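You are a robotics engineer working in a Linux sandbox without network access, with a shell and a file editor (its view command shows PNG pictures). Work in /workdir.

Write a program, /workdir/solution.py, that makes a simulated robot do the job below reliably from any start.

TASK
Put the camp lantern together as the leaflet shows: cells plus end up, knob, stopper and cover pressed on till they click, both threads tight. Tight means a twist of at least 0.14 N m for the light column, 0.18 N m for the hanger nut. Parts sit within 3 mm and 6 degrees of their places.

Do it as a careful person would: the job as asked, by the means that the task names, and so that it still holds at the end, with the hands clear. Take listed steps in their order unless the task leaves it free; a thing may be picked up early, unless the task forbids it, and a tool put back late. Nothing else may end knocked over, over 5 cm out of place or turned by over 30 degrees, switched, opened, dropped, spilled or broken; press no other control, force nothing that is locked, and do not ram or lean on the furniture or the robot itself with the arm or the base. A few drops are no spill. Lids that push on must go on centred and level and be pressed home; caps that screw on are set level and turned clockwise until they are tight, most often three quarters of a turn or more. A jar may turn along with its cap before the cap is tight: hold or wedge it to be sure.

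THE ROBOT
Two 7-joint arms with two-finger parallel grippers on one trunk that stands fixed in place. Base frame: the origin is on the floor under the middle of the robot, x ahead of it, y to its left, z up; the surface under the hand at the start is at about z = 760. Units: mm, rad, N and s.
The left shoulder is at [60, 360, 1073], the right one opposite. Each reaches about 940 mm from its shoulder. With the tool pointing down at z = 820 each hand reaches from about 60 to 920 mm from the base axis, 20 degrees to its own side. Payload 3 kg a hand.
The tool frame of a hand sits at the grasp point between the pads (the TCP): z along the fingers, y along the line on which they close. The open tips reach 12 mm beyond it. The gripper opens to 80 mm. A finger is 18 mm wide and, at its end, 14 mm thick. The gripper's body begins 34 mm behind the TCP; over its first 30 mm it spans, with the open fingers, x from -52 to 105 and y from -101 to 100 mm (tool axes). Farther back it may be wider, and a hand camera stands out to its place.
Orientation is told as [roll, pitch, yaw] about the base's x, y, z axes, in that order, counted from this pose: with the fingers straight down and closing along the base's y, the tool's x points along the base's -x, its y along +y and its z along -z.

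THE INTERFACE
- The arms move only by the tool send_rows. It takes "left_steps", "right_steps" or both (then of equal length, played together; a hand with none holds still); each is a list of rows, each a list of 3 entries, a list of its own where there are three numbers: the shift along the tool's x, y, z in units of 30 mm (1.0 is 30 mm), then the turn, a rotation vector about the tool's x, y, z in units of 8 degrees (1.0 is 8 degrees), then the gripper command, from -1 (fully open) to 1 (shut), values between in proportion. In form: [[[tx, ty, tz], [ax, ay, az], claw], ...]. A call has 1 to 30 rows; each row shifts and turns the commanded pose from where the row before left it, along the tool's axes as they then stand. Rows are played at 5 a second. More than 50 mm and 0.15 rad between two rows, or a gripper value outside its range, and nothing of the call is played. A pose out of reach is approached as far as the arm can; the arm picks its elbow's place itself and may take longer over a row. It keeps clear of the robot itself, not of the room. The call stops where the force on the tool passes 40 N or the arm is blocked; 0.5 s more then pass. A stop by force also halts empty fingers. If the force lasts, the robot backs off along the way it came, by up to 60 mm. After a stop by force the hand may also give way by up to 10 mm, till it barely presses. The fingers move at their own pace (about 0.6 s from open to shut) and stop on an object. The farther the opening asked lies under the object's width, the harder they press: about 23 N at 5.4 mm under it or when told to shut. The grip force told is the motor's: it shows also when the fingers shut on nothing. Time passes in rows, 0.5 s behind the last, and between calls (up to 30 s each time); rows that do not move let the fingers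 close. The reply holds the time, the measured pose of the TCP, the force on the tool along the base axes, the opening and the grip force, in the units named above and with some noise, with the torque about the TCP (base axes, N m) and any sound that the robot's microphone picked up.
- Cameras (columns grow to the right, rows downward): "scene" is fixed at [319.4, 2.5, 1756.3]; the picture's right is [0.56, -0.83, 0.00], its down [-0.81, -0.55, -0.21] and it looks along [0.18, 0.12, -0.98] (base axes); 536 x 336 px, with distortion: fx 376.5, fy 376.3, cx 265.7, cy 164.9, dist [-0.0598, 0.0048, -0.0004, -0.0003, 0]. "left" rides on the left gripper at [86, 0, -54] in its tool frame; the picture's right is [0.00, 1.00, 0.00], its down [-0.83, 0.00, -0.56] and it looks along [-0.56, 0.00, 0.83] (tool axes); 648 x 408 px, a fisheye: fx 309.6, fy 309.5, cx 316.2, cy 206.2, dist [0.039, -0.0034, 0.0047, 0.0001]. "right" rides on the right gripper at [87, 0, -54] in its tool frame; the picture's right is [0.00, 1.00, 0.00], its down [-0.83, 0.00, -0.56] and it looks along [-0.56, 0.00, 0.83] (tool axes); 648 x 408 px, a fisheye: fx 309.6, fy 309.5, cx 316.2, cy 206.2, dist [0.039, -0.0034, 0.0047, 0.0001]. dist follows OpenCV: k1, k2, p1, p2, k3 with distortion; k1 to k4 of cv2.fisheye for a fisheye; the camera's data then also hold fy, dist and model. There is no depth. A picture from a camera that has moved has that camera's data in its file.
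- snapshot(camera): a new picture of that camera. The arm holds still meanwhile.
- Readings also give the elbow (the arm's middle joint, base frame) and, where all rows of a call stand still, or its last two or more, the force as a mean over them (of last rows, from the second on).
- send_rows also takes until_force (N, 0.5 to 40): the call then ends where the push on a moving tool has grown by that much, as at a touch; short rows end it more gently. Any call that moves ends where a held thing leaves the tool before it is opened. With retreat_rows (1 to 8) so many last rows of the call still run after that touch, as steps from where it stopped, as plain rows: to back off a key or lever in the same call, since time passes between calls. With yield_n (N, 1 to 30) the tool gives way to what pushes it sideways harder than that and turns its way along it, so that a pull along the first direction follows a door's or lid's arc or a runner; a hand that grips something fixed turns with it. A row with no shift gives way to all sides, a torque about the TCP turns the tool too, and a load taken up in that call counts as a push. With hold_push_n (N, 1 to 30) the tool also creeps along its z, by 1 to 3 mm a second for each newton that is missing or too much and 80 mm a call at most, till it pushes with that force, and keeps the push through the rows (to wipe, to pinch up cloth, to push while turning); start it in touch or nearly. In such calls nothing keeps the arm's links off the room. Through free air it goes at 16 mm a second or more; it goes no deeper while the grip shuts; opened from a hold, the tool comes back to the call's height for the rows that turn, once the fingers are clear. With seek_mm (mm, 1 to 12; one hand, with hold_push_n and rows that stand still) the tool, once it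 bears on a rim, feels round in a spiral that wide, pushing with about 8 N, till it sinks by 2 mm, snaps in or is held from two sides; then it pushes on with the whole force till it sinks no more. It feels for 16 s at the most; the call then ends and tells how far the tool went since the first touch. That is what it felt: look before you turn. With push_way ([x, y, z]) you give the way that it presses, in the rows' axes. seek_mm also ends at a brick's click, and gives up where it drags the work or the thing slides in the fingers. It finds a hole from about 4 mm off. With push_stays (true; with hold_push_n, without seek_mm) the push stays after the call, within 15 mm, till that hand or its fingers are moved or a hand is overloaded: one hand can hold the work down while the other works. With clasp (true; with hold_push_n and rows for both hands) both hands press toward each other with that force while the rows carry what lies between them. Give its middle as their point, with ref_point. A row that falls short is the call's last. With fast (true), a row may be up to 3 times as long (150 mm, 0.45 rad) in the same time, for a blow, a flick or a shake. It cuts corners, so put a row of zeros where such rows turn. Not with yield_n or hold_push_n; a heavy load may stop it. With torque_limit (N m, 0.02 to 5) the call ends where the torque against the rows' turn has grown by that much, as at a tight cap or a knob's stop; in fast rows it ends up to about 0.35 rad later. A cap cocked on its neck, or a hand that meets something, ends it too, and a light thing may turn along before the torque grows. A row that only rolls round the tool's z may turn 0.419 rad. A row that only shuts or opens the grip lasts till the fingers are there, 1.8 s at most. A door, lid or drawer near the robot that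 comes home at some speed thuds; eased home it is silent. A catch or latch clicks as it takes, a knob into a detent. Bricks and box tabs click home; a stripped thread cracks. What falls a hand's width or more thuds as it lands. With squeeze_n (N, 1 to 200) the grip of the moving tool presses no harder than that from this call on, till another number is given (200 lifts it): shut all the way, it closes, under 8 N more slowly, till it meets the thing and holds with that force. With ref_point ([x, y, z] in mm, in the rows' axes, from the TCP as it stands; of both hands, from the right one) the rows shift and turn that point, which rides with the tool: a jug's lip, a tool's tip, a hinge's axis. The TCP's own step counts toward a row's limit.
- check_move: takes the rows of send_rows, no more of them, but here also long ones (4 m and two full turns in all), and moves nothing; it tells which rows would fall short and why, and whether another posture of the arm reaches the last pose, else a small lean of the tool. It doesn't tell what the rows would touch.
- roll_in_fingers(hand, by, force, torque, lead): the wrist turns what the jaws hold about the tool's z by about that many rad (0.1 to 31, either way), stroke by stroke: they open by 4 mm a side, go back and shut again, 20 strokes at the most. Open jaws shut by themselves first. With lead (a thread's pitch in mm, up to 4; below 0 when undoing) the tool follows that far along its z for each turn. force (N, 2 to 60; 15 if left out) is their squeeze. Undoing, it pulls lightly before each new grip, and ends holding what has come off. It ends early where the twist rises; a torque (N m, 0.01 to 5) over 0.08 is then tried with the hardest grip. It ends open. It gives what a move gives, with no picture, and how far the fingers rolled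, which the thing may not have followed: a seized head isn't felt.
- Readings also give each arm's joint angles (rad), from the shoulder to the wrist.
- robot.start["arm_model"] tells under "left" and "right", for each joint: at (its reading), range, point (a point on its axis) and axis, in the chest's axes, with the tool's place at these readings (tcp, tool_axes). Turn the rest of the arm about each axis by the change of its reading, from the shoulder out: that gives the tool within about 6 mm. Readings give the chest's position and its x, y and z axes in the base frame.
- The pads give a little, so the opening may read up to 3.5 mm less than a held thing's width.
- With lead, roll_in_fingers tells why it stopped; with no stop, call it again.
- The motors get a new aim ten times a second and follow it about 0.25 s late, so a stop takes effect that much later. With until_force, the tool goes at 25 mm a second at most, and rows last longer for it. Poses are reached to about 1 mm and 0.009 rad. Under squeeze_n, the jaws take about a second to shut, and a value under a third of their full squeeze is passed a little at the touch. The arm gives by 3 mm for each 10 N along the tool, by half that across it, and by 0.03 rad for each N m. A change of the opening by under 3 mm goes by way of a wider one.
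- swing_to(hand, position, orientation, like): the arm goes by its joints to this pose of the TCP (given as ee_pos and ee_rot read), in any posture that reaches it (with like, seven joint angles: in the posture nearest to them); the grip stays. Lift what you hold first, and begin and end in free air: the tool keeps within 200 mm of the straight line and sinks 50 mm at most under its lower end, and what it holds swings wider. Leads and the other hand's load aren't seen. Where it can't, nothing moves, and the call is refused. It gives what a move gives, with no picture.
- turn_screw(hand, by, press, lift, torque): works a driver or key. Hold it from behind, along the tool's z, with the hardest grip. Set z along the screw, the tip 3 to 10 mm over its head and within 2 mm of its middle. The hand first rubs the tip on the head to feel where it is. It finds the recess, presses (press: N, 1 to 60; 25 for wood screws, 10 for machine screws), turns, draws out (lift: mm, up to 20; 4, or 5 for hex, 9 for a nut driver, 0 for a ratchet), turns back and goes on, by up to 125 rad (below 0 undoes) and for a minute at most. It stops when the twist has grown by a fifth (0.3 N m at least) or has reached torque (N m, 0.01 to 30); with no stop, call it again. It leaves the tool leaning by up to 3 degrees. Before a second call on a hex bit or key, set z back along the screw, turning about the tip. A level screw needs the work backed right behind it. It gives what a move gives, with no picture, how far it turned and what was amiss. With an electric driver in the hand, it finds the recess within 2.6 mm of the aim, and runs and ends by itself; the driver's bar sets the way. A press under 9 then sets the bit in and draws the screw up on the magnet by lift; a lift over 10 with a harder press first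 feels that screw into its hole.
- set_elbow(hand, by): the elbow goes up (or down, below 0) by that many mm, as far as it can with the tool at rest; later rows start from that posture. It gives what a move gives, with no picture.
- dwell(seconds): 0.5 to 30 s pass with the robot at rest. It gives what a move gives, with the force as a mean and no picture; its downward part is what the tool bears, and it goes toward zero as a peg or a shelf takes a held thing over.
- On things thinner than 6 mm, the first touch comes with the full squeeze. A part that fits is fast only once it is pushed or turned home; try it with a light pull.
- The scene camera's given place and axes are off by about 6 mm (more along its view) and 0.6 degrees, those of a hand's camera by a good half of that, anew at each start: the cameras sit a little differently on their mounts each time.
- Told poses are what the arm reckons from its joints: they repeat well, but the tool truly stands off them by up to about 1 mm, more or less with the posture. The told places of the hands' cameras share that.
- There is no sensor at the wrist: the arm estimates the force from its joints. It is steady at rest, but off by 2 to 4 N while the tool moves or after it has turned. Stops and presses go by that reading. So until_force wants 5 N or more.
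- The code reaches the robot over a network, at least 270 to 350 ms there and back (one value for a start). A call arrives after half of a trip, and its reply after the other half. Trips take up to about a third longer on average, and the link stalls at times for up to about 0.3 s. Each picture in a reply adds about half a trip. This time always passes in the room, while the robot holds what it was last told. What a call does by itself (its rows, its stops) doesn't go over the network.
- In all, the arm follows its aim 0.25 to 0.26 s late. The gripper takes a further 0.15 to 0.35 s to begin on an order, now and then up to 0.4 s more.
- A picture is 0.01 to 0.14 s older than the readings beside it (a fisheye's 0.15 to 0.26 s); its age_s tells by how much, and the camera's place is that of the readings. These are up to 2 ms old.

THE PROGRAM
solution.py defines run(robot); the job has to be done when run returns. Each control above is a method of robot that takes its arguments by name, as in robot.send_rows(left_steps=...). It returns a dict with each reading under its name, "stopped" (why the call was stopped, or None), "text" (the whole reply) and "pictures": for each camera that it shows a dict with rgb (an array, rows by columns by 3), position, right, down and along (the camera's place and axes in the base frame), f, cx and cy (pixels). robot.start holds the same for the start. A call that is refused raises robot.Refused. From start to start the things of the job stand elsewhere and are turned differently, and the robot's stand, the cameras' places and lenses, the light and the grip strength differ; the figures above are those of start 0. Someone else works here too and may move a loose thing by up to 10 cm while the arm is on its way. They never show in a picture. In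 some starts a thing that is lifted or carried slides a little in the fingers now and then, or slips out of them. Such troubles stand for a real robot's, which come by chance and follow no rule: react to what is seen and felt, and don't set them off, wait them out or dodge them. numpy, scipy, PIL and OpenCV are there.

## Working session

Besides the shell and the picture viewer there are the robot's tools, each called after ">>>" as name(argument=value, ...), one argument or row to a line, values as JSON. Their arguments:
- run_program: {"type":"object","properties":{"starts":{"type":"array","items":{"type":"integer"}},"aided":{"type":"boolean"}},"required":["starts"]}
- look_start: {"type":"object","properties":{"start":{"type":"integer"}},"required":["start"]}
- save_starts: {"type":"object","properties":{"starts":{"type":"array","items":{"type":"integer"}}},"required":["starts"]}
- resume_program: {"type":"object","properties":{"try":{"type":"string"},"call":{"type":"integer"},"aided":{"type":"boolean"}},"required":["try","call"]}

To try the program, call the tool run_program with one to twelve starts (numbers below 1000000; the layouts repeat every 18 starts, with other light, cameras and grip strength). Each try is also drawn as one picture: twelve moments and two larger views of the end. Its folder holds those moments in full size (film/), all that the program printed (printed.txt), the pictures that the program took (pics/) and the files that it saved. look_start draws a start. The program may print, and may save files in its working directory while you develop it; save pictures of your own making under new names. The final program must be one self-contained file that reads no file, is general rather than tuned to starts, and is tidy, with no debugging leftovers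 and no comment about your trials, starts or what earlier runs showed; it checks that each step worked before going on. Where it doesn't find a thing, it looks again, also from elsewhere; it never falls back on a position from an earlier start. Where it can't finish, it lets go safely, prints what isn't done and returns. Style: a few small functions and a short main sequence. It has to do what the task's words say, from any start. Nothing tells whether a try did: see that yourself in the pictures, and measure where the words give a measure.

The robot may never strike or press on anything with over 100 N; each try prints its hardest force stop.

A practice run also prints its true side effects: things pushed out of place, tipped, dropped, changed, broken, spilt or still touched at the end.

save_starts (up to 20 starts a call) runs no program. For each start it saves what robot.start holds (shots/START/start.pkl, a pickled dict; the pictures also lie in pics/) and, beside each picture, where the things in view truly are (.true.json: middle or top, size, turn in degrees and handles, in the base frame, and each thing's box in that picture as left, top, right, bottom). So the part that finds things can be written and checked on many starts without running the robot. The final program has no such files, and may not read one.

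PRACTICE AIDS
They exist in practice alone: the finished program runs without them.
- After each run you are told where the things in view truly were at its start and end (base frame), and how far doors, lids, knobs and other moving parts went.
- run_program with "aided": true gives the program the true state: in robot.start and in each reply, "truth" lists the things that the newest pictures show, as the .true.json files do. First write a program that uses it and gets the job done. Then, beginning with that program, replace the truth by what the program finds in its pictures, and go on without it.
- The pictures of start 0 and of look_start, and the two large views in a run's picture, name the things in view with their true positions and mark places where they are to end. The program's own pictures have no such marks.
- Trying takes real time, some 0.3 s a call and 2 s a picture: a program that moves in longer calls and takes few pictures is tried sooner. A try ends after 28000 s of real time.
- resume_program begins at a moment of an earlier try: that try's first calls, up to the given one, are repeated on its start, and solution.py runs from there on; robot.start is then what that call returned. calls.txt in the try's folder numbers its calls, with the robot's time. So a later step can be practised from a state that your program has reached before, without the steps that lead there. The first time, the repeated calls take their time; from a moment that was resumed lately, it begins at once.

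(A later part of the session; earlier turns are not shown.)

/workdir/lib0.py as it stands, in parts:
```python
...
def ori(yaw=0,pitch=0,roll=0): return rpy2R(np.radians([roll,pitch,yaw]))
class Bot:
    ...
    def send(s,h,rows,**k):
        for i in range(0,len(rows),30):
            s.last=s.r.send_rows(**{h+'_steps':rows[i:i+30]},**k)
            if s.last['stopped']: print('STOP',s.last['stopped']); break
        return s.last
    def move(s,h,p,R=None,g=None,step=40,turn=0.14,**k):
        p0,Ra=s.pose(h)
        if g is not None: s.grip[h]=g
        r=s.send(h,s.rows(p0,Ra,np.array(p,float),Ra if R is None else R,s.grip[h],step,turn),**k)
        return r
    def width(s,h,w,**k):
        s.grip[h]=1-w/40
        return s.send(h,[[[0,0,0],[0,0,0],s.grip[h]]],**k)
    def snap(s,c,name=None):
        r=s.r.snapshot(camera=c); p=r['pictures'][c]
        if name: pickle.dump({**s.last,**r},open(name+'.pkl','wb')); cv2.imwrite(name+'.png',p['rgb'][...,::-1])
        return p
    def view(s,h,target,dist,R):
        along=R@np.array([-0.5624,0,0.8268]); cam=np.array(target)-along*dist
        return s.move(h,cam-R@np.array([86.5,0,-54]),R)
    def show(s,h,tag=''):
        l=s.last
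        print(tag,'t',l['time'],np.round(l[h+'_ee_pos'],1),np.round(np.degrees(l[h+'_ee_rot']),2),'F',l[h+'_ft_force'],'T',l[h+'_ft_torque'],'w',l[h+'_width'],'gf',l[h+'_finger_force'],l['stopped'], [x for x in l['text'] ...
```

>>> run_program(
  starts=[0],
  aided=true,
)

```text
start 0: the program ran to its end; ended at 98 s after 53 calls; force stops 0; side effects: none; picture: runs/005_start0/film.png
truly, at the start (base frame, mm): lantern base middle [544.0, 52.0, 785.0], turned 82.0 degrees; purple cell middle [591.0, 382.0, 799.0], turned 165.0 degrees; purple cell middle [552.0, 357.0, 799.0], turned 157.0 degrees; purple cell middle [592.0, 271.0, 799.0], turned -90.0 degrees; purple cell middle [608.0, 153.0, 799.0], turned 41.0 degrees; frosted globe middle [329.0, -90.0, 803.0], turned -124.0 degrees; guard rod middle [592.0, -33.0, 808.0], turned -90.0 degrees; guard rod middle [592.0, -71.0, 808.0], turned -90.0 degrees; guard rod middle [592.0, -109.0, 808.0], turned -90.0 degrees; guard rod middle [592.0, -147.0, 808.0], turned -90.0 degrees; lantern roof middle [446.0, -85.0, 778.0], turned 85.0 degrees; dimmer knob middle [310.0, -158.0, 768.0], turned -175.0 degrees; port stopper middle [387.0, 134.0, 776.0], turned -153.0 degrees; battery cover middle [439.0, 353.0, 802.0], turned 149.0 degrees; light column middle [432.0, 53.0, 813.0], turned -177.0 degrees; hanger nut middle [377.0, 80.0, 783.0], turned -66.0 degrees
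truly, at the end (base frame, mm): lantern base middle [544.0, 52.0, 785.0], turned 82.0 degrees; purple cell middle [591.0, 382.0, 799.0], turned 165.0 degrees; purple cell middle [552.0, 357.0, 799.0], turned 157.0 degrees; purple cell middle [592.0, 271.0, 799.0], turned -90.0 degrees; purple cell middle [608.0, 153.0, 799.0], turned 41.0 degrees; frosted globe middle [329.0, -90.0, 803.0], turned -124.0 degrees; guard rod middle [592.0, -33.0, 808.0], turned -90.0 degrees; guard rod middle [592.0, -71.0, 808.0], turned -90.0 degrees; guard rod middle [592.0, -109.0, 808.0], turned -90.0 degrees; guard rod middle [592.0, -147.0, 808.0], turned -90.0 degrees; lantern roof middle [446.0, -85.0, 778.0], turned 85.0 degrees; dimmer knob middle [310.0, -158.0, 768.0], turned -175.0 degrees; port stopper middle [387.0, 134.0, 776.0], turned -153.0 degrees; battery cover middle [439.0, 353.0, 802.0], turned 149.0 degrees; light column middle [432.0, 53.0, 813.0], turned -177.0 degrees; hanger nut middle [377.0, 80.0, 783.0], turned -66.0 degrees
 t 16.7 [400.3 375.5 935.3] [  0.11 -10.2  -30.31] F [0.6, 1.4, -1.5] T [-0.06, -0.16, 0.04] w 80.0 gf 0.1 None []
cell t 19.2 [617.  309.4 900.6] [-0.17 25.5  -0.23] F [-1.4, -1.5, 1.5] T [-0.11, -0.39, 0.04] w 80.0 gf 0.1 None []
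cell t 21.4 [571.6 310.3 902.9] [ 0.   -0.23  0.4 ] F [-0.7, -0.5, 0.2] T [0.13, -0.26, 0.25] w 80.0 gf 0.1 None []
cell t 25.2 [592.2 312.1 905.2] [ -0.11   9.97 -90.18] F [1.1, 0.3, -2.2] T [-0.21, 0.09, 0.04] w 80.0 gf 0.0 None []
base t 29.2 [568.1  51.3 911.9] [ 0.29 24.92  0.23] F [-0.6, -1.7, 0.4] T [-0.04, 0.02, 0.16] w 80.0 gf 0.1 None []
base t 33.0 [543.9  25.5 891.7] [ -0.11  24.58 -90.01] F [2.5, 0.5, -1.0] T [-0.18, 0.12, 0.36] w 80.0 gf 0.0 None []
base t 36.0 [548.8  55.2 914.7] [-1.1000e-01  1.0370e+01 -1.5011e+02] F [2.6, 0.0, -1.7] T [-0.17, -0.11, 0.06] w 80.0 gf 0.0 None []
base t 39.7 [531.2  74.5 912.1] [ -0.17  -0.17 -59.82] F [1.3, -0.6, -2.1] T [0.09, -0.01, 0.07] w 80.0 gf 0.1 None []
base t 44.1 [540.9  47.1 913.4] [ 0.4   9.91 60.33] F [-3.9, -1.0, 0.8] T [-0.05, -0.47, 0.17] w 80.0 gf 0.1 None []
col t 48.8 [444.3  80.4 922.3] [ 0.11 24.81 -0.11] F [-1.0, -1.4, 1.0] T [0.13, -0.23, 0.17] w 80.0 gf 0.0 None []
col t 52.5 [420.2  86.6 924.9] [ -0.11   9.97 -89.67] F [1.7, 0.3, -1.6] T [-0.21, -0.16, -0.14] w 80.0 gf 0.0 None []
col t 55.5 [441.8  92.9 920.1] [ 1.1000e-01  1.1000e-01 -1.5011e+02] F [2.0, 1.5, -3.7] T [-0.2, -0.23, 0.0] w 80.0 gf 0.1 None []
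rod t 68.1 [617.6 -89.2 922.8] [-0.17 25.1   0.23] F [0.1, -2.3, 1.0] T [0.13, -0.06, 0.18] w 80.0 gf 0.1 None []
rod t 71.2 [570.9 -89.5 922.7] [ 0.11  0.   -0.11] F [1.1, -2.2, 0.3] T [0.25, 0.06, 0.18] w 80.0 gf 0.1 None []
rod t 74.9 [592.9 -92.4 924.4] [-0.11  9.68 90.13] F [2.0, -4.2, -0.6] T [0.58, 0.01, -0.01] w 80.0 gf 0.1 None []
roof t 78.8 [465.5 -85.2 911.7] [-0.29 25.04 -0.52] F [1.6, -0.7, 0.6] T [0.13, 0.03, 0.12] w 80.0 gf 0.2 None []
roof t 82.5 [445.9 -63.7 912.4] [-0.17 24.98 90.18] F [1.1, -5.4, 0.0] T [0.87, -0.21, -0.17] w 80.0 gf 0.1 None []
roof t 85.5 [459.5 -93.1 911.6] [  0.29   9.8  150.  ] F [2.6, -5.6, -0.1] T [0.6, 0.1, 0.02] w 80.0 gf 0.0 None []
globe t 90.6 [ 331.8 -109.   914. ] [-0.23 15.01 -0.17] F [0.6, -1.1, 2.0] T [0.36, -0.03, 0.01] w 80.0 gf 0.0 None []
globe t 94.4 [329.5 -86.5 911.5] [6.000e-02 2.487e+01 9.041e+01] F [0.7, -4.8, -0.9] T [0.52, -0.16, 0.02] w 80.0 gf 0.0 None []
globe t 97.4 [ 352.  -123.3  912.1] [-4.0e-01  1.1e-01  1.5e+02] F [4.0, -4.6, -0.5] T [0.63, 0.24, -0.08] w 80.0 gf 0.0 None []
```

```bash
cd /workdir; cat > mont.py <<'EOF'
import cv2,numpy as np,sys
def mont(files,out,cols=2,scale=1.0,flip=True,crop=None,gamma=1.0,label=True):
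    ims=[]
    for f in files:
        a=cv2.imread(f) if isinstance(f,str) else f
        if flip: a=a[::-1,::-1]
        if crop: a=a[crop[1]:crop[3],crop[0]:crop[2]]
        a=cv2.resize(np.ascontiguousarray(a),None,fx=scale,fy=scale,interpolation=cv2.INTER_CUBIC if scale>=1 else cv2.INTER_AREA)
        if gamma!=1: a=(255*(a/255.)**gamma).astype(np.uint8)
        if label and isinstance(f,str): cv2.putText(a,'/'.join(f.split('/')[-2:])[-28:],(4,14),0,0.45,(0,255,255),1)
        ims.append(a)
    H=max(i.shape[0] for i in ims);W=max(i.shape[1] for i in ims)
    ims=[cv2.copyMakeBorder(i,0,H-i.shape[0],0,W-i.shape[1],0) for i in ims]
    while len(ims)%cols: ims.append(np.zeros_like(ims[0]))
    cv2.imwrite(out,np.vstack([np.hstack(ims[i:i+cols]) for i in range(0,len(ims),cols)]))
if __name__=='__main__':
    mont(sys.argv[4:],sys.argv[1],int(sys.argv[2]),float(sys.argv[3]))
EOF
python3 -c "
from mont import mont
d='runs/005_start0/'
mont([d+f'base{i}.png' for i in (0,1,2,3)],'v/a.png',2,2.2,crop=(150,60,500,350),gamma=.75)
mont([d+f'cover{i}.png' for i in range(4)],'v/b.png',2,2.2,crop=(150,60,500,350),gamma=.75)
mont([d+f'col{i}.png' for i in range(3)]+[d+'cell0.png'],'v/c.png',2,2.2,crop=(150,60,500,350),gamma=.75)
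mont([d+f'{i}.png' for i in ('roof0','roof2','globe0','globe2','rod0','rod2')],'v/d.png',3,1.7,crop=(150,60,500,350),gamma=.75)
"
```

```text
(no output)
```

View /workdir/v/a.png

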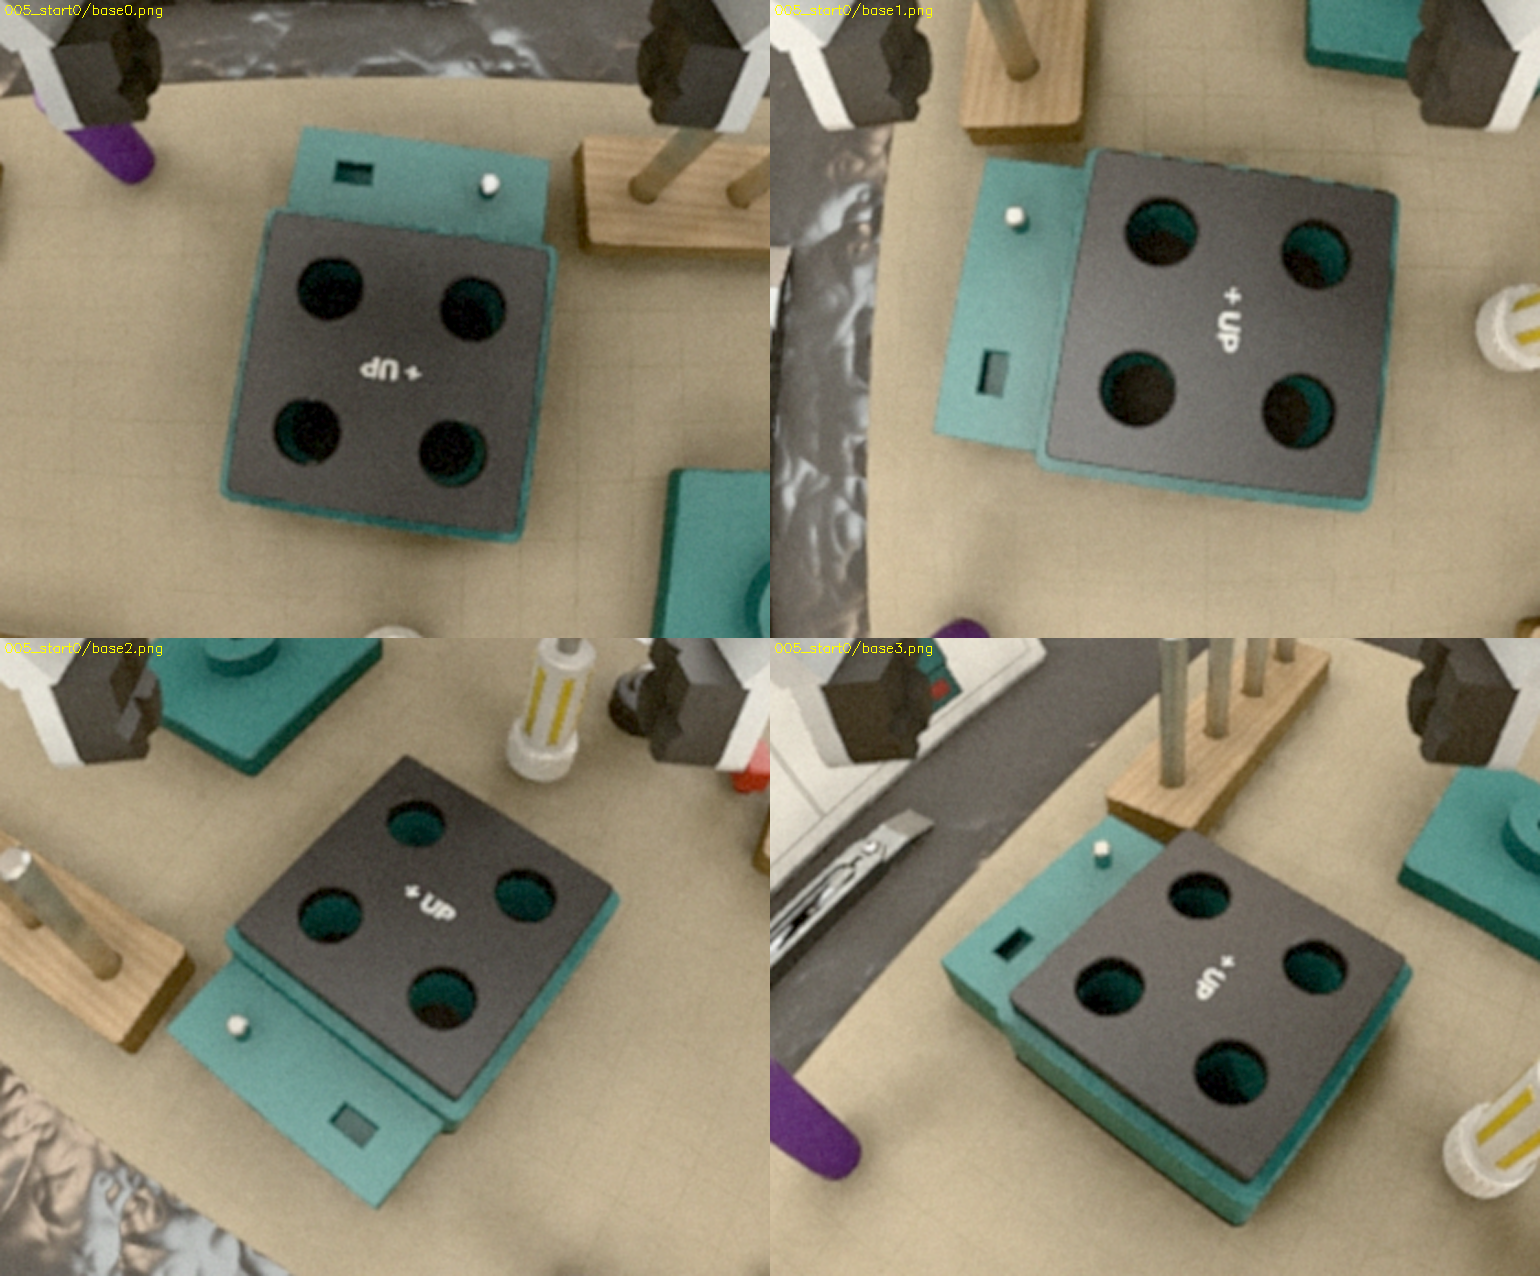

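View /workdir/v/b.png

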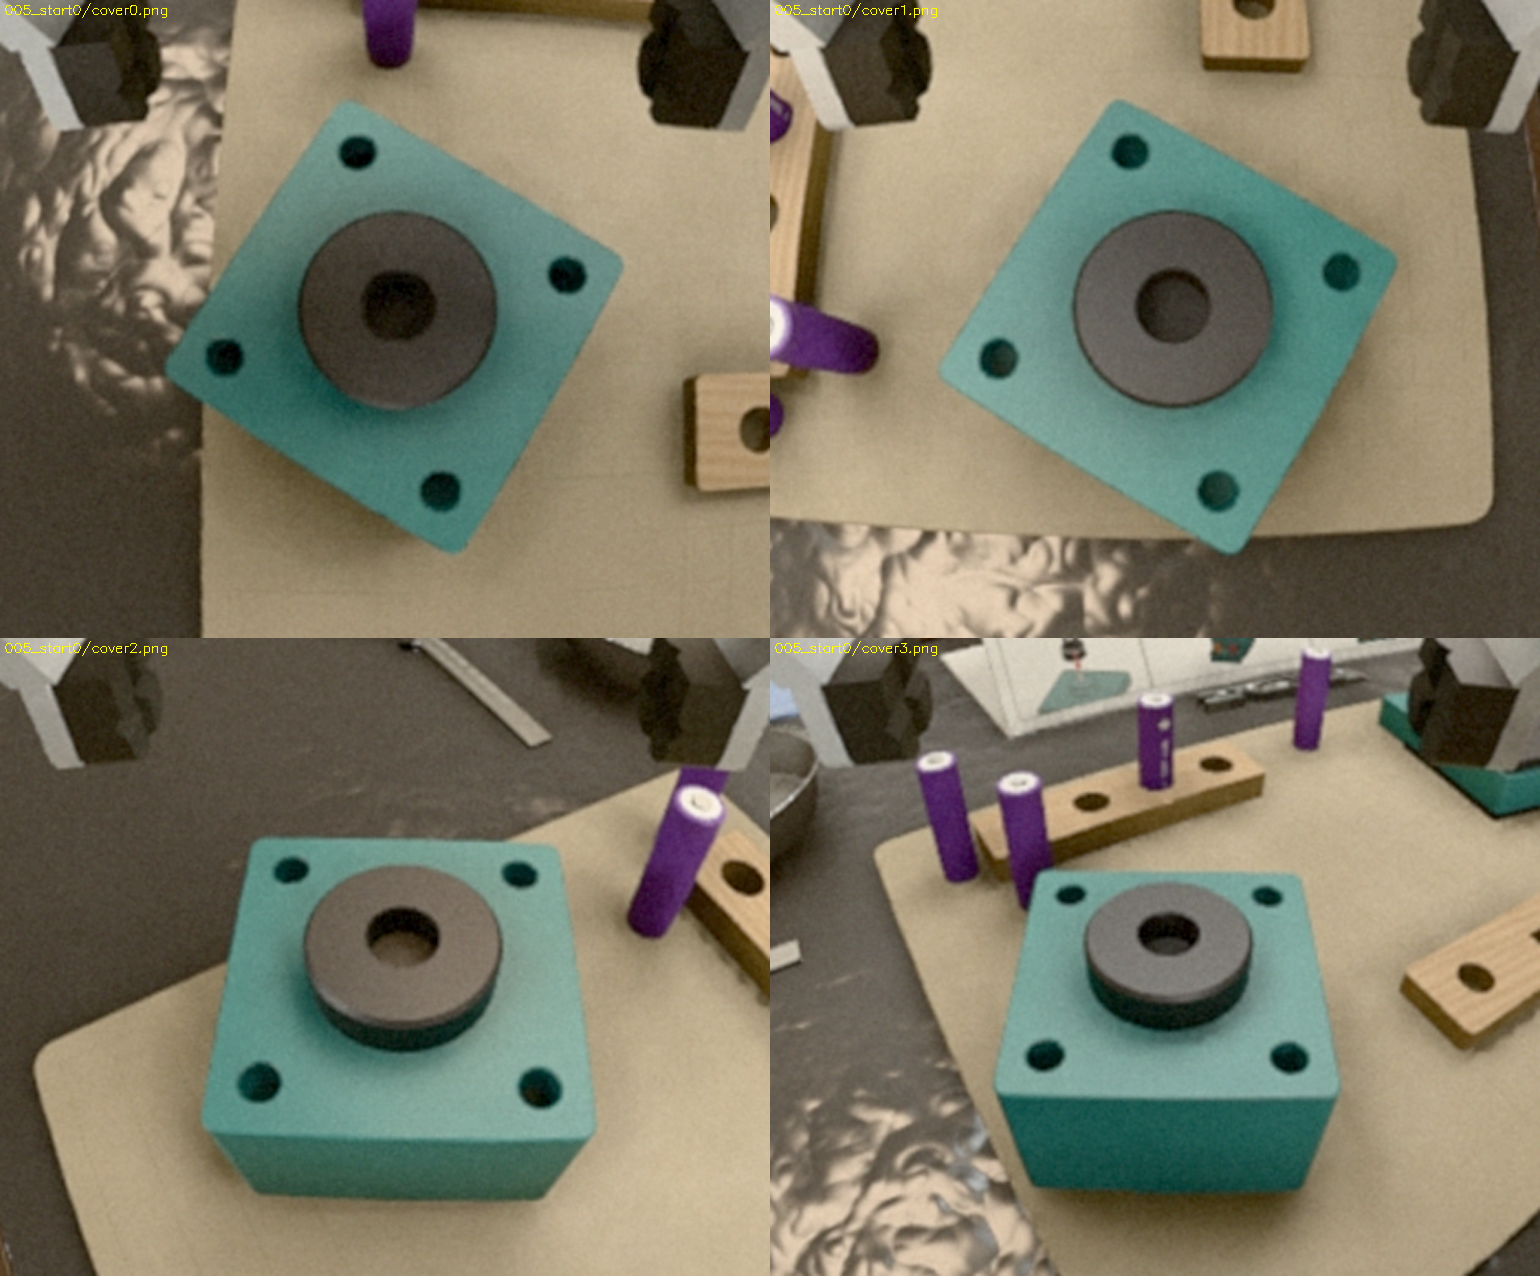

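View /workdir/v/c.png

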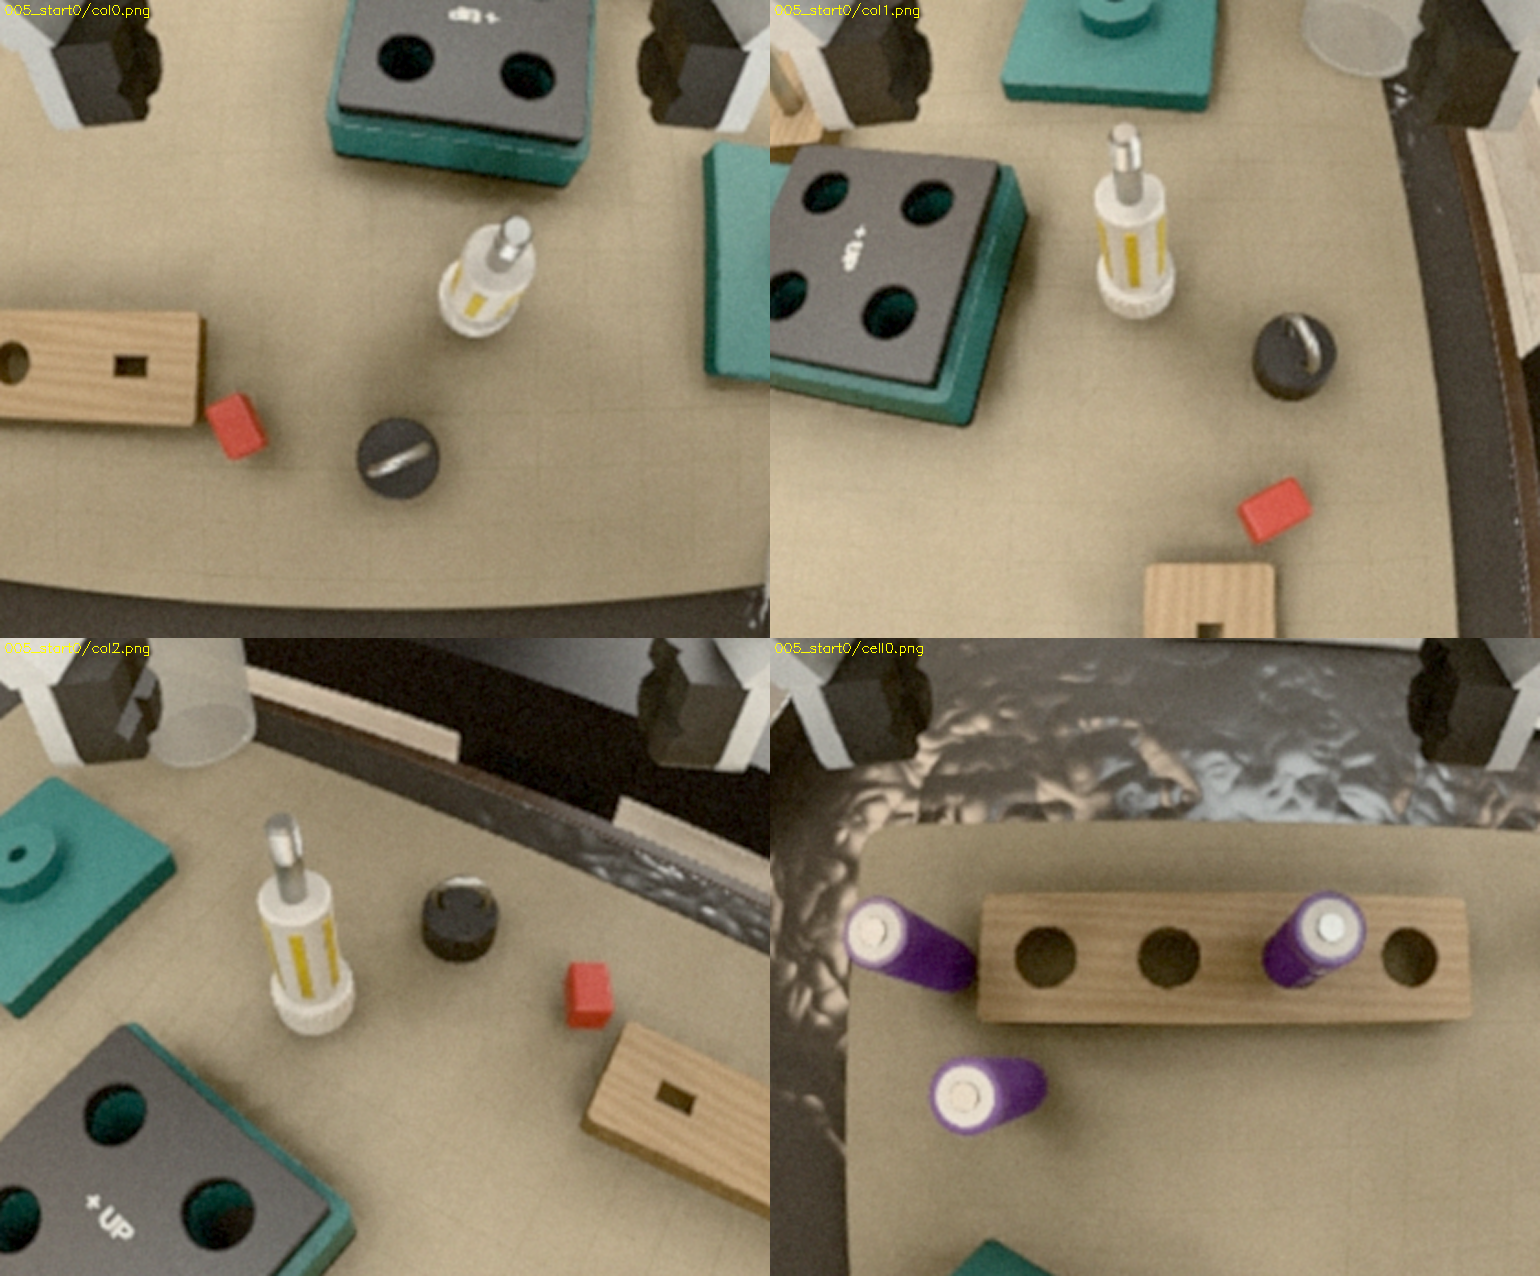

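View /workdir/v/d.png

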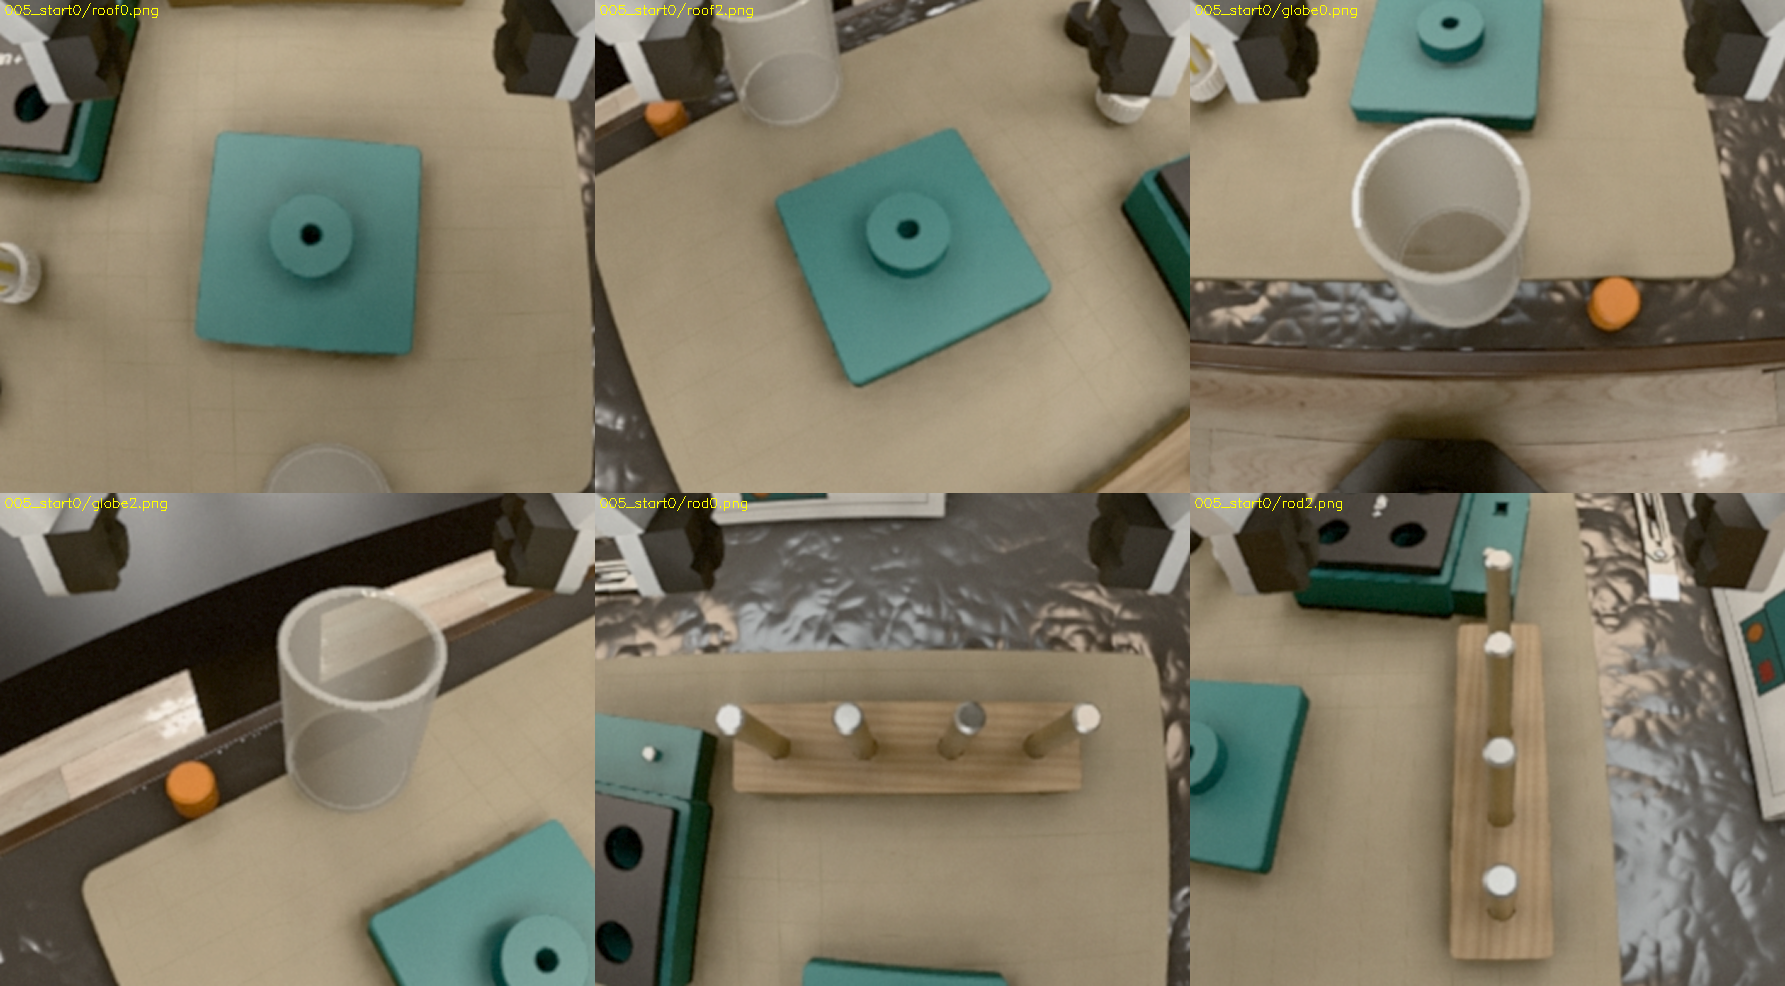

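```bash
cd /workdir; ls -l --time-style=full-iso runs/005_start0 | head -8; cat > solution.py <<'EOF'
import sys; sys.path.insert(0,'/workdir')
from lib0 import *
np.set_printoptions(suppress=True,precision=2,linewidth=200)
def run(robot):
    b=Bot(robot)
    P=np.array([500,150,1020.])
    for k in range(4):
        b.move('left',P,ori()); b.show('left','iter')
    for k in range(3):
        b.send('left',[[[0,0,0],[0,0,0],-1]]); b.show('left','zero')
    for k in range(4):
        b.send('left',[[[0.01,0,0],[0,0,0],-1]]); b.show('left','0.3')
    for k in range(4):
        b.send('left',[[[-0.01,0,0],[0,0,0],-1]]); b.show('left','-0.3')
    for k in range(3):
        b.send('left',[[[0,0,0],[0.02,0,0],-1]]); b.show('left','r0.16')
    b.move('right',[500,-200,1075],ori(90,0))
    b.view('right',[500,150,1060],330,ori(90,-56)); b.show('right')
    for y in (0,90,-45,-90,-180):
        b.move('left',P,ori(y)); b.snap('right',f'hand{y}')
    b.move('left',P,ori(-90))
    b.move('left',P,ori(-90,0,0),g=1); b.width('left',0); b.snap('right','handshut'); b.snap('left','selfshut')
    b.move('left',P,ori(-90,-60,0),g=-1);b.snap('right','handbelow')
    b.move('left',P,ori(0,0,-60),g=-1);b.snap('right','handbelow2')
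    b.move('left',P,ori(0,0,0),g=-1)
    for w in (60,40,20,0):
        b.width('left',w); b.show('left'); b.snap('left',f'self{w}')
EOF
```

```text
total 30120
-rw-r--r-- 1 agent agent  796870 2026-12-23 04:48:13.938128776 +0000 base0.pkl
-rw-r--r-- 1 agent agent  411677 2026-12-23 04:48:13.946265453 +0000 base0.png
-rw-r--r-- 1 agent agent  796870 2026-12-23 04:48:19.053104295 +0000 base1.pkl
-rw-r--r-- 1 agent agent  451153 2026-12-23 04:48:19.062265668 +0000 base1.png
-rw-r--r-- 1 agent agent  796870 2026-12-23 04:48:22.893554892 +0000 base2.pkl
-rw-r--r-- 1 agent agent  442184 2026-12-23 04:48:22.902265830 +0000 base2.png
-rw-r--r-- 1 agent agent  796870 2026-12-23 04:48:27.687965191 +0000 base3.pkl
```

>>> run_program(
  starts=[4],
)

```text
start 4: the program ran to its end; ended at 67 s after 48 calls; force stops 0; side effects: none; picture: runs/006_start4/film.png
truly, at the start (base frame, mm): lantern base middle [695.0, 100.0, 785.0], turned 85.0 degrees; purple cell middle [701.0, 387.0, 799.0], turned -92.0 degrees; purple cell middle [700.0, 349.0, 799.0], turned -92.0 degrees; purple cell middle [699.0, 311.0, 799.0], turned -92.0 degrees; purple cell middle [697.0, 273.0, 799.0], turned -92.0 degrees; frosted globe middle [446.0, 276.0, 803.0], turned -163.0 degrees; guard rod middle [689.0, 8.0, 808.0], turned -92.0 degrees; guard rod middle [687.0, -30.0, 808.0], turned -92.0 degrees; guard rod middle [686.0, -68.0, 808.0], turned -92.0 degrees; guard rod middle [685.0, -106.0, 808.0], turned -92.0 degrees; lantern roof middle [611.0, -99.0, 778.0], turned 174.0 degrees; dimmer knob middle [461.0, 191.0, 774.0], turned -149.0 degrees; port stopper middle [435.0, -45.0, 776.0], turned -52.0 degrees; battery cover middle [506.0, 415.0,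 802.0], turned -140.0 degrees; light column middle [536.0, 173.0, 813.0], turned -60.0 degrees; hanger nut middle [527.0, -156.0, 783.0], turned -76.0 degrees
truly, at the end (base frame, mm): lantern base middle [695.0, 100.0, 785.0], turned 85.0 degrees; purple cell middle [701.0, 387.0, 799.0], turned -92.0 degrees; purple cell middle [700.0, 349.0, 799.0], turned -92.0 degrees; purple cell middle [699.0, 311.0, 799.0], turned -92.0 degrees; purple cell middle [697.0, 273.0, 799.0], turned -92.0 degrees; frosted globe middle [446.0, 276.0, 803.0], turned -163.0 degrees; guard rod middle [689.0, 8.0, 808.0], turned -92.0 degrees; guard rod middle [687.0, -30.0, 808.0], turned -92.0 degrees; guard rod middle [686.0, -68.0, 808.0], turned -92.0 degrees; guard rod middle [685.0, -106.0, 808.0], turned -92.0 degrees; lantern roof middle [611.0, -99.0, 778.0], turned 174.0 degrees; dimmer knob middle [461.0, 191.0, 774.0], turned -149.0 degrees; port stopper middle [435.0, -45.0, 776.0], turned -52.0 degrees; battery cover middle [506.0, 415.0, 802.0], turned -140.0 degrees; light column middle [536.0, 173.0, 813.0], turned -60.0 degrees; hanger nut middle [527.0, -156.0, 783.0], turned -76.0 degrees
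    0.   -0.11] F [-0.3, 0.2, -1.7] T [-0.11, -0.18, -0.22] w 80.0 gf 0.0 None []
iter t 3.8 [ 500.2  149.8 1020.1] [ 0.    0.   -0.11] F [-0.3, 0.2, -1.7] T [-0.13, -0.16, -0.2] w 80.0 gf 0.0 None []
iter t 4.9 [ 500.   150.8 1020. ] [0.  0.  0.4] F [-0.2, -0.2, -1.8] T [-0.09, -0.11, -0.11] w 80.0 gf 0.0 None []
zero t 6.0 [ 500.   150.8 1020.1] [0.  0.  0.4] F [-0.1, -0.2, -1.7] T [-0.1, -0.13, -0.13] w 80.0 gf 0.0 None []
zero t 7.0 [ 500.   150.8 1020. ] [0.  0.  0.4] F [-0.3, -0.1, -1.6] T [-0.09, -0.18, -0.14] w 80.0 gf 0.2 None []
zero t 8.1 [ 500.   150.8 1020.1] [0.  0.  0.4] F [-0.2, 0.1, -1.7] T [-0.12, -0.19, -0.12] w 80.0 gf 0.1 None []
0.3 t 9.2 [ 500.   150.8 1020.1] [0.  0.  0.4] F [-0.3, 0.0, -1.8] T [-0.1, -0.2, -0.11] w 80.0 gf 0.1 None []
0.3 t 10.2 [ 499.   150.7 1019.9] [0.  0.  0.4] F [-0.3, 0.0, -2.1] T [-0.11, -0.21, 0.0] w 80.0 gf 0.1 None []
0.3 t 11.3 [ 499.1  150.7 1019.9] [0.  0.  0.4] F [-0.4, -0.1, -2.0] T [-0.06, -0.25, 0.04] w 80.0 gf 0.1 None []
0.3 t 12.4 [ 499.1  150.7 1019.9] [0.  0.  0.4] F [-0.4, -0.2, -2.1] T [-0.02, -0.32, 0.02] w 80.0 gf 0.0 None []
-0.3 t 13.4 [ 499.1  150.7 1019.9] [0.  0.  0.4] F [-0.4, -0.2, -2.1] T [-0.01, -0.27, -0.01] w 80.0 gf 0.1 None []
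-0.3 t 14.5 [ 499.1  150.7 1019.9] [0.  0.  0.4] F [-0.5, -0.1, -2.2] T [-0.04, -0.23, 0.01] w 80.0 gf 0.0 None []
-0.3 t 15.6 [ 499.1  150.7 1019.9] [0.  0.  0.4] F [-0.5, -0.1, -2.2] T [-0.04, -0.22, -0.02] w 80.0 gf 0.0 None []
-0.3 t 16.6 [ 500.4  150.9 1019.9] [0.  0.  0.4] F [-0.8, -0.3, -2.1] T [-0.14, -0.25, 0.06] w 80.0 gf 0.0 None []
r0.16 t 17.7 [ 500.3  150.9 1019.8] [0.  0.  0.4] F [-0.8, -0.1, -2.2] T [-0.15, -0.24, 0.18] w 80.0 gf 0.0 None []
r0.16 t 18.8 [ 500.3  151.  1019.8] [-0.52  0.    0.52] F [-1.2, 0.0, -2.1] T [-0.03, -0.3, 0.1] w 80.0 gf 0.0 None []
r0.16 t 19.9 [ 500.3  151.  1019.9] [-0.52  0.    0.52] F [-1.2, -0.1, -2.1] T [-0.11, -0.34, 0.16] w 80.0 gf 0.0 None []
 t 25.4 [ 499.6  -86.7 1100.3] [  0.63 -55.69  89.32] F [2.4, -2.5, -0.2] T [0.02, 0.19, -0.13] w 80.0 gf 0.0 None []
 t 60.1 [ 500.6  150.4 1020. ] [0.   0.17 0.17] F [-0.9, -0.1, -1.5] T [-0.06, -0.22, 0.11] w 60.0 gf 0.1 None []
 t 61.9 [ 500.6  150.4 1020. ] [0.   0.17 0.17] F [-0.9, -0.2, -1.5] T [-0.02, -0.25, 0.1] w 40.0 gf 0.1 None []
 t 64.1 [ 500.6  150.4 1020. ] [0.   0.17 0.17] F [-1.0, -0.1, -1.7] T [-0.1, -0.28, 0.06] w 20.0 gf 0.0 None []
 t 66.2 [ 500.6  150.4 1020. ] [0.   0.17 0.17] F [-1.0, 0.0, -1.8] T [-0.09, -0.25, 0.03] w 0.0 gf 35.1 None []
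```

```bash
cd /workdir; cat runs/006*/printed.txt
```

```text
iter t 1.7 [ 499.9  149.7 1020.1] [ 0.11 -0.11  0.  ] F [-0.5, 0.0, -1.6] T [-0.02, -0.34, -0.09] w 80.0 gf 0.1 None []
iter t 2.7 [ 500.2  149.8 1020. ] [ 0.    0.   -0.11] F [-0.3, 0.2, -1.7] T [-0.11, -0.18, -0.22] w 80.0 gf 0.0 None []
iter t 3.8 [ 500.2  149.8 1020.1] [ 0.    0.   -0.11] F [-0.3, 0.2, -1.7] T [-0.13, -0.16, -0.2] w 80.0 gf 0.0 None []
iter t 4.9 [ 500.   150.8 1020. ] [0.  0.  0.4] F [-0.2, -0.2, -1.8] T [-0.09, -0.11, -0.11] w 80.0 gf 0.0 None []
zero t 6.0 [ 500.   150.8 1020.1] [0.  0.  0.4] F [-0.1, -0.2, -1.7] T [-0.1, -0.13, -0.13] w 80.0 gf 0.0 None []
zero t 7.0 [ 500.   150.8 1020. ] [0.  0.  0.4] F [-0.3, -0.1, -1.6] T [-0.09, -0.18, -0.14] w 80.0 gf 0.2 None []
zero t 8.1 [ 500.   150.8 1020.1] [0.  0.  0.4] F [-0.2, 0.1, -1.7] T [-0.12, -0.19, -0.12] w 80.0 gf 0.1 None []
0.3 t 9.2 [ 500.   150.8 1020.1] [0.  0.  0.4] F [-0.3, 0.0, -1.8] T [-0.1, -0.2, -0.11] w 80.0 gf 0.1 None []
0.3 t 10.2 [ 499.   150.7 1019.9] [0.  0.  0.4] F [-0.3, 0.0, -2.1] T [-0.11, -0.21, 0.0] w 80.0 gf 0.1 None []
0.3 t 11.3 [ 499.1  150.7 1019.9] [0.  0.  0.4] F [-0.4, -0.1, -2.0] T [-0.06, -0.25, 0.04] w 80.0 gf 0.1 None []
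0.3 t 12.4 [ 499.1  150.7 1019.9] [0.  0.  0.4] F [-0.4, -0.2, -2.1] T [-0.02, -0.32, 0.02] w 80.0 gf 0.0 None []
-0.3 t 13.4 [ 499.1  150.7 1019.9] [0.  0.  0.4] F [-0.4, -0.2, -2.1] T [-0.01, -0.27, -0.01] w 80.0 gf 0.1 None []
-0.3 t 14.5 [ 499.1  150.7 1019.9] [0.  0.  0.4] F [-0.5, -0.1, -2.2] T [-0.04, -0.23, 0.01] w 80.0 gf 0.0 None []
-0.3 t 15.6 [ 499.1  150.7 1019.9] [0.  0.  0.4] F [-0.5, -0.1, -2.2] T [-0.04, -0.22, -0.02] w 80.0 gf 0.0 None []
-0.3 t 16.6 [ 500.4  150.9 1019.9] [0.  0.  0.4] F [-0.8, -0.3, -2.1] T [-0.14, -0.25, 0.06] w 80.0 gf 0.0 None []
r0.16 t 17.7 [ 500.3  150.9 1019.8] [0.  0.  0.4] F [-0.8, -0.1, -2.2] T [-0.15, -0.24, 0.18] w 80.0 gf 0.0 None []
r0.16 t 18.8 [ 500.3  151.  1019.8] [-0.52  0.    0.52] F [-1.2, 0.0, -2.1] T [-0.03, -0.3, 0.1] w 80.0 gf 0.0 None []
r0.16 t 19.9 [ 500.3  151.  1019.9] [-0.52  0.    0.52] F [-1.2, -0.1, -2.1] T [-0.11, -0.34, 0.16] w 80.0 gf 0.0 None []
 t 25.4 [ 499.6  -86.7 1100.3] [  0.63 -55.69  89.32] F [2.4, -2.5, -0.2] T [0.02, 0.19, -0.13] w 80.0 gf 0.0 None []
 t 60.1 [ 500.6  150.4 1020. ] [0.   0.17 0.17] F [-0.9, -0.1, -1.5] T [-0.06, -0.22, 0.11] w 60.0 gf 0.1 None []
 t 61.9 [ 500.6  150.4 1020. ] [0.   0.17 0.17] F [-0.9, -0.2, -1.5] T [-0.02, -0.25, 0.1] w 40.0 gf 0.1 None []
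 t 64.1 [ 500.6  150.4 1020. ] [0.   0.17 0.17] F [-1.0, -0.1, -1.7] T [-0.1, -0.28, 0.06] w 20.0 gf 0.0 None []
 t 66.2 [ 500.6  150.4 1020. ] [0.   0.17 0.17] F [-1.0, 0.0, -1.8] T [-0.09, -0.25, 0.03] w 0.0 gf 35.1 None []
```

```bash
cd /workdir; python3 -c "
from mont import mont
d='runs/006_start4/'
mont([d+f'hand{i}.png' for i in (0,90,-90,-180,'below','below2')],'v/a.png',3,1.7,crop=(150,20,500,350),gamma=.85)
mont([d+f'self{i}.png' for i in (60,40,20,0)],'v/b.png',2,1.8,crop=(120,0,530,200),gamma=.7)
"
```

```text
(no output)
```

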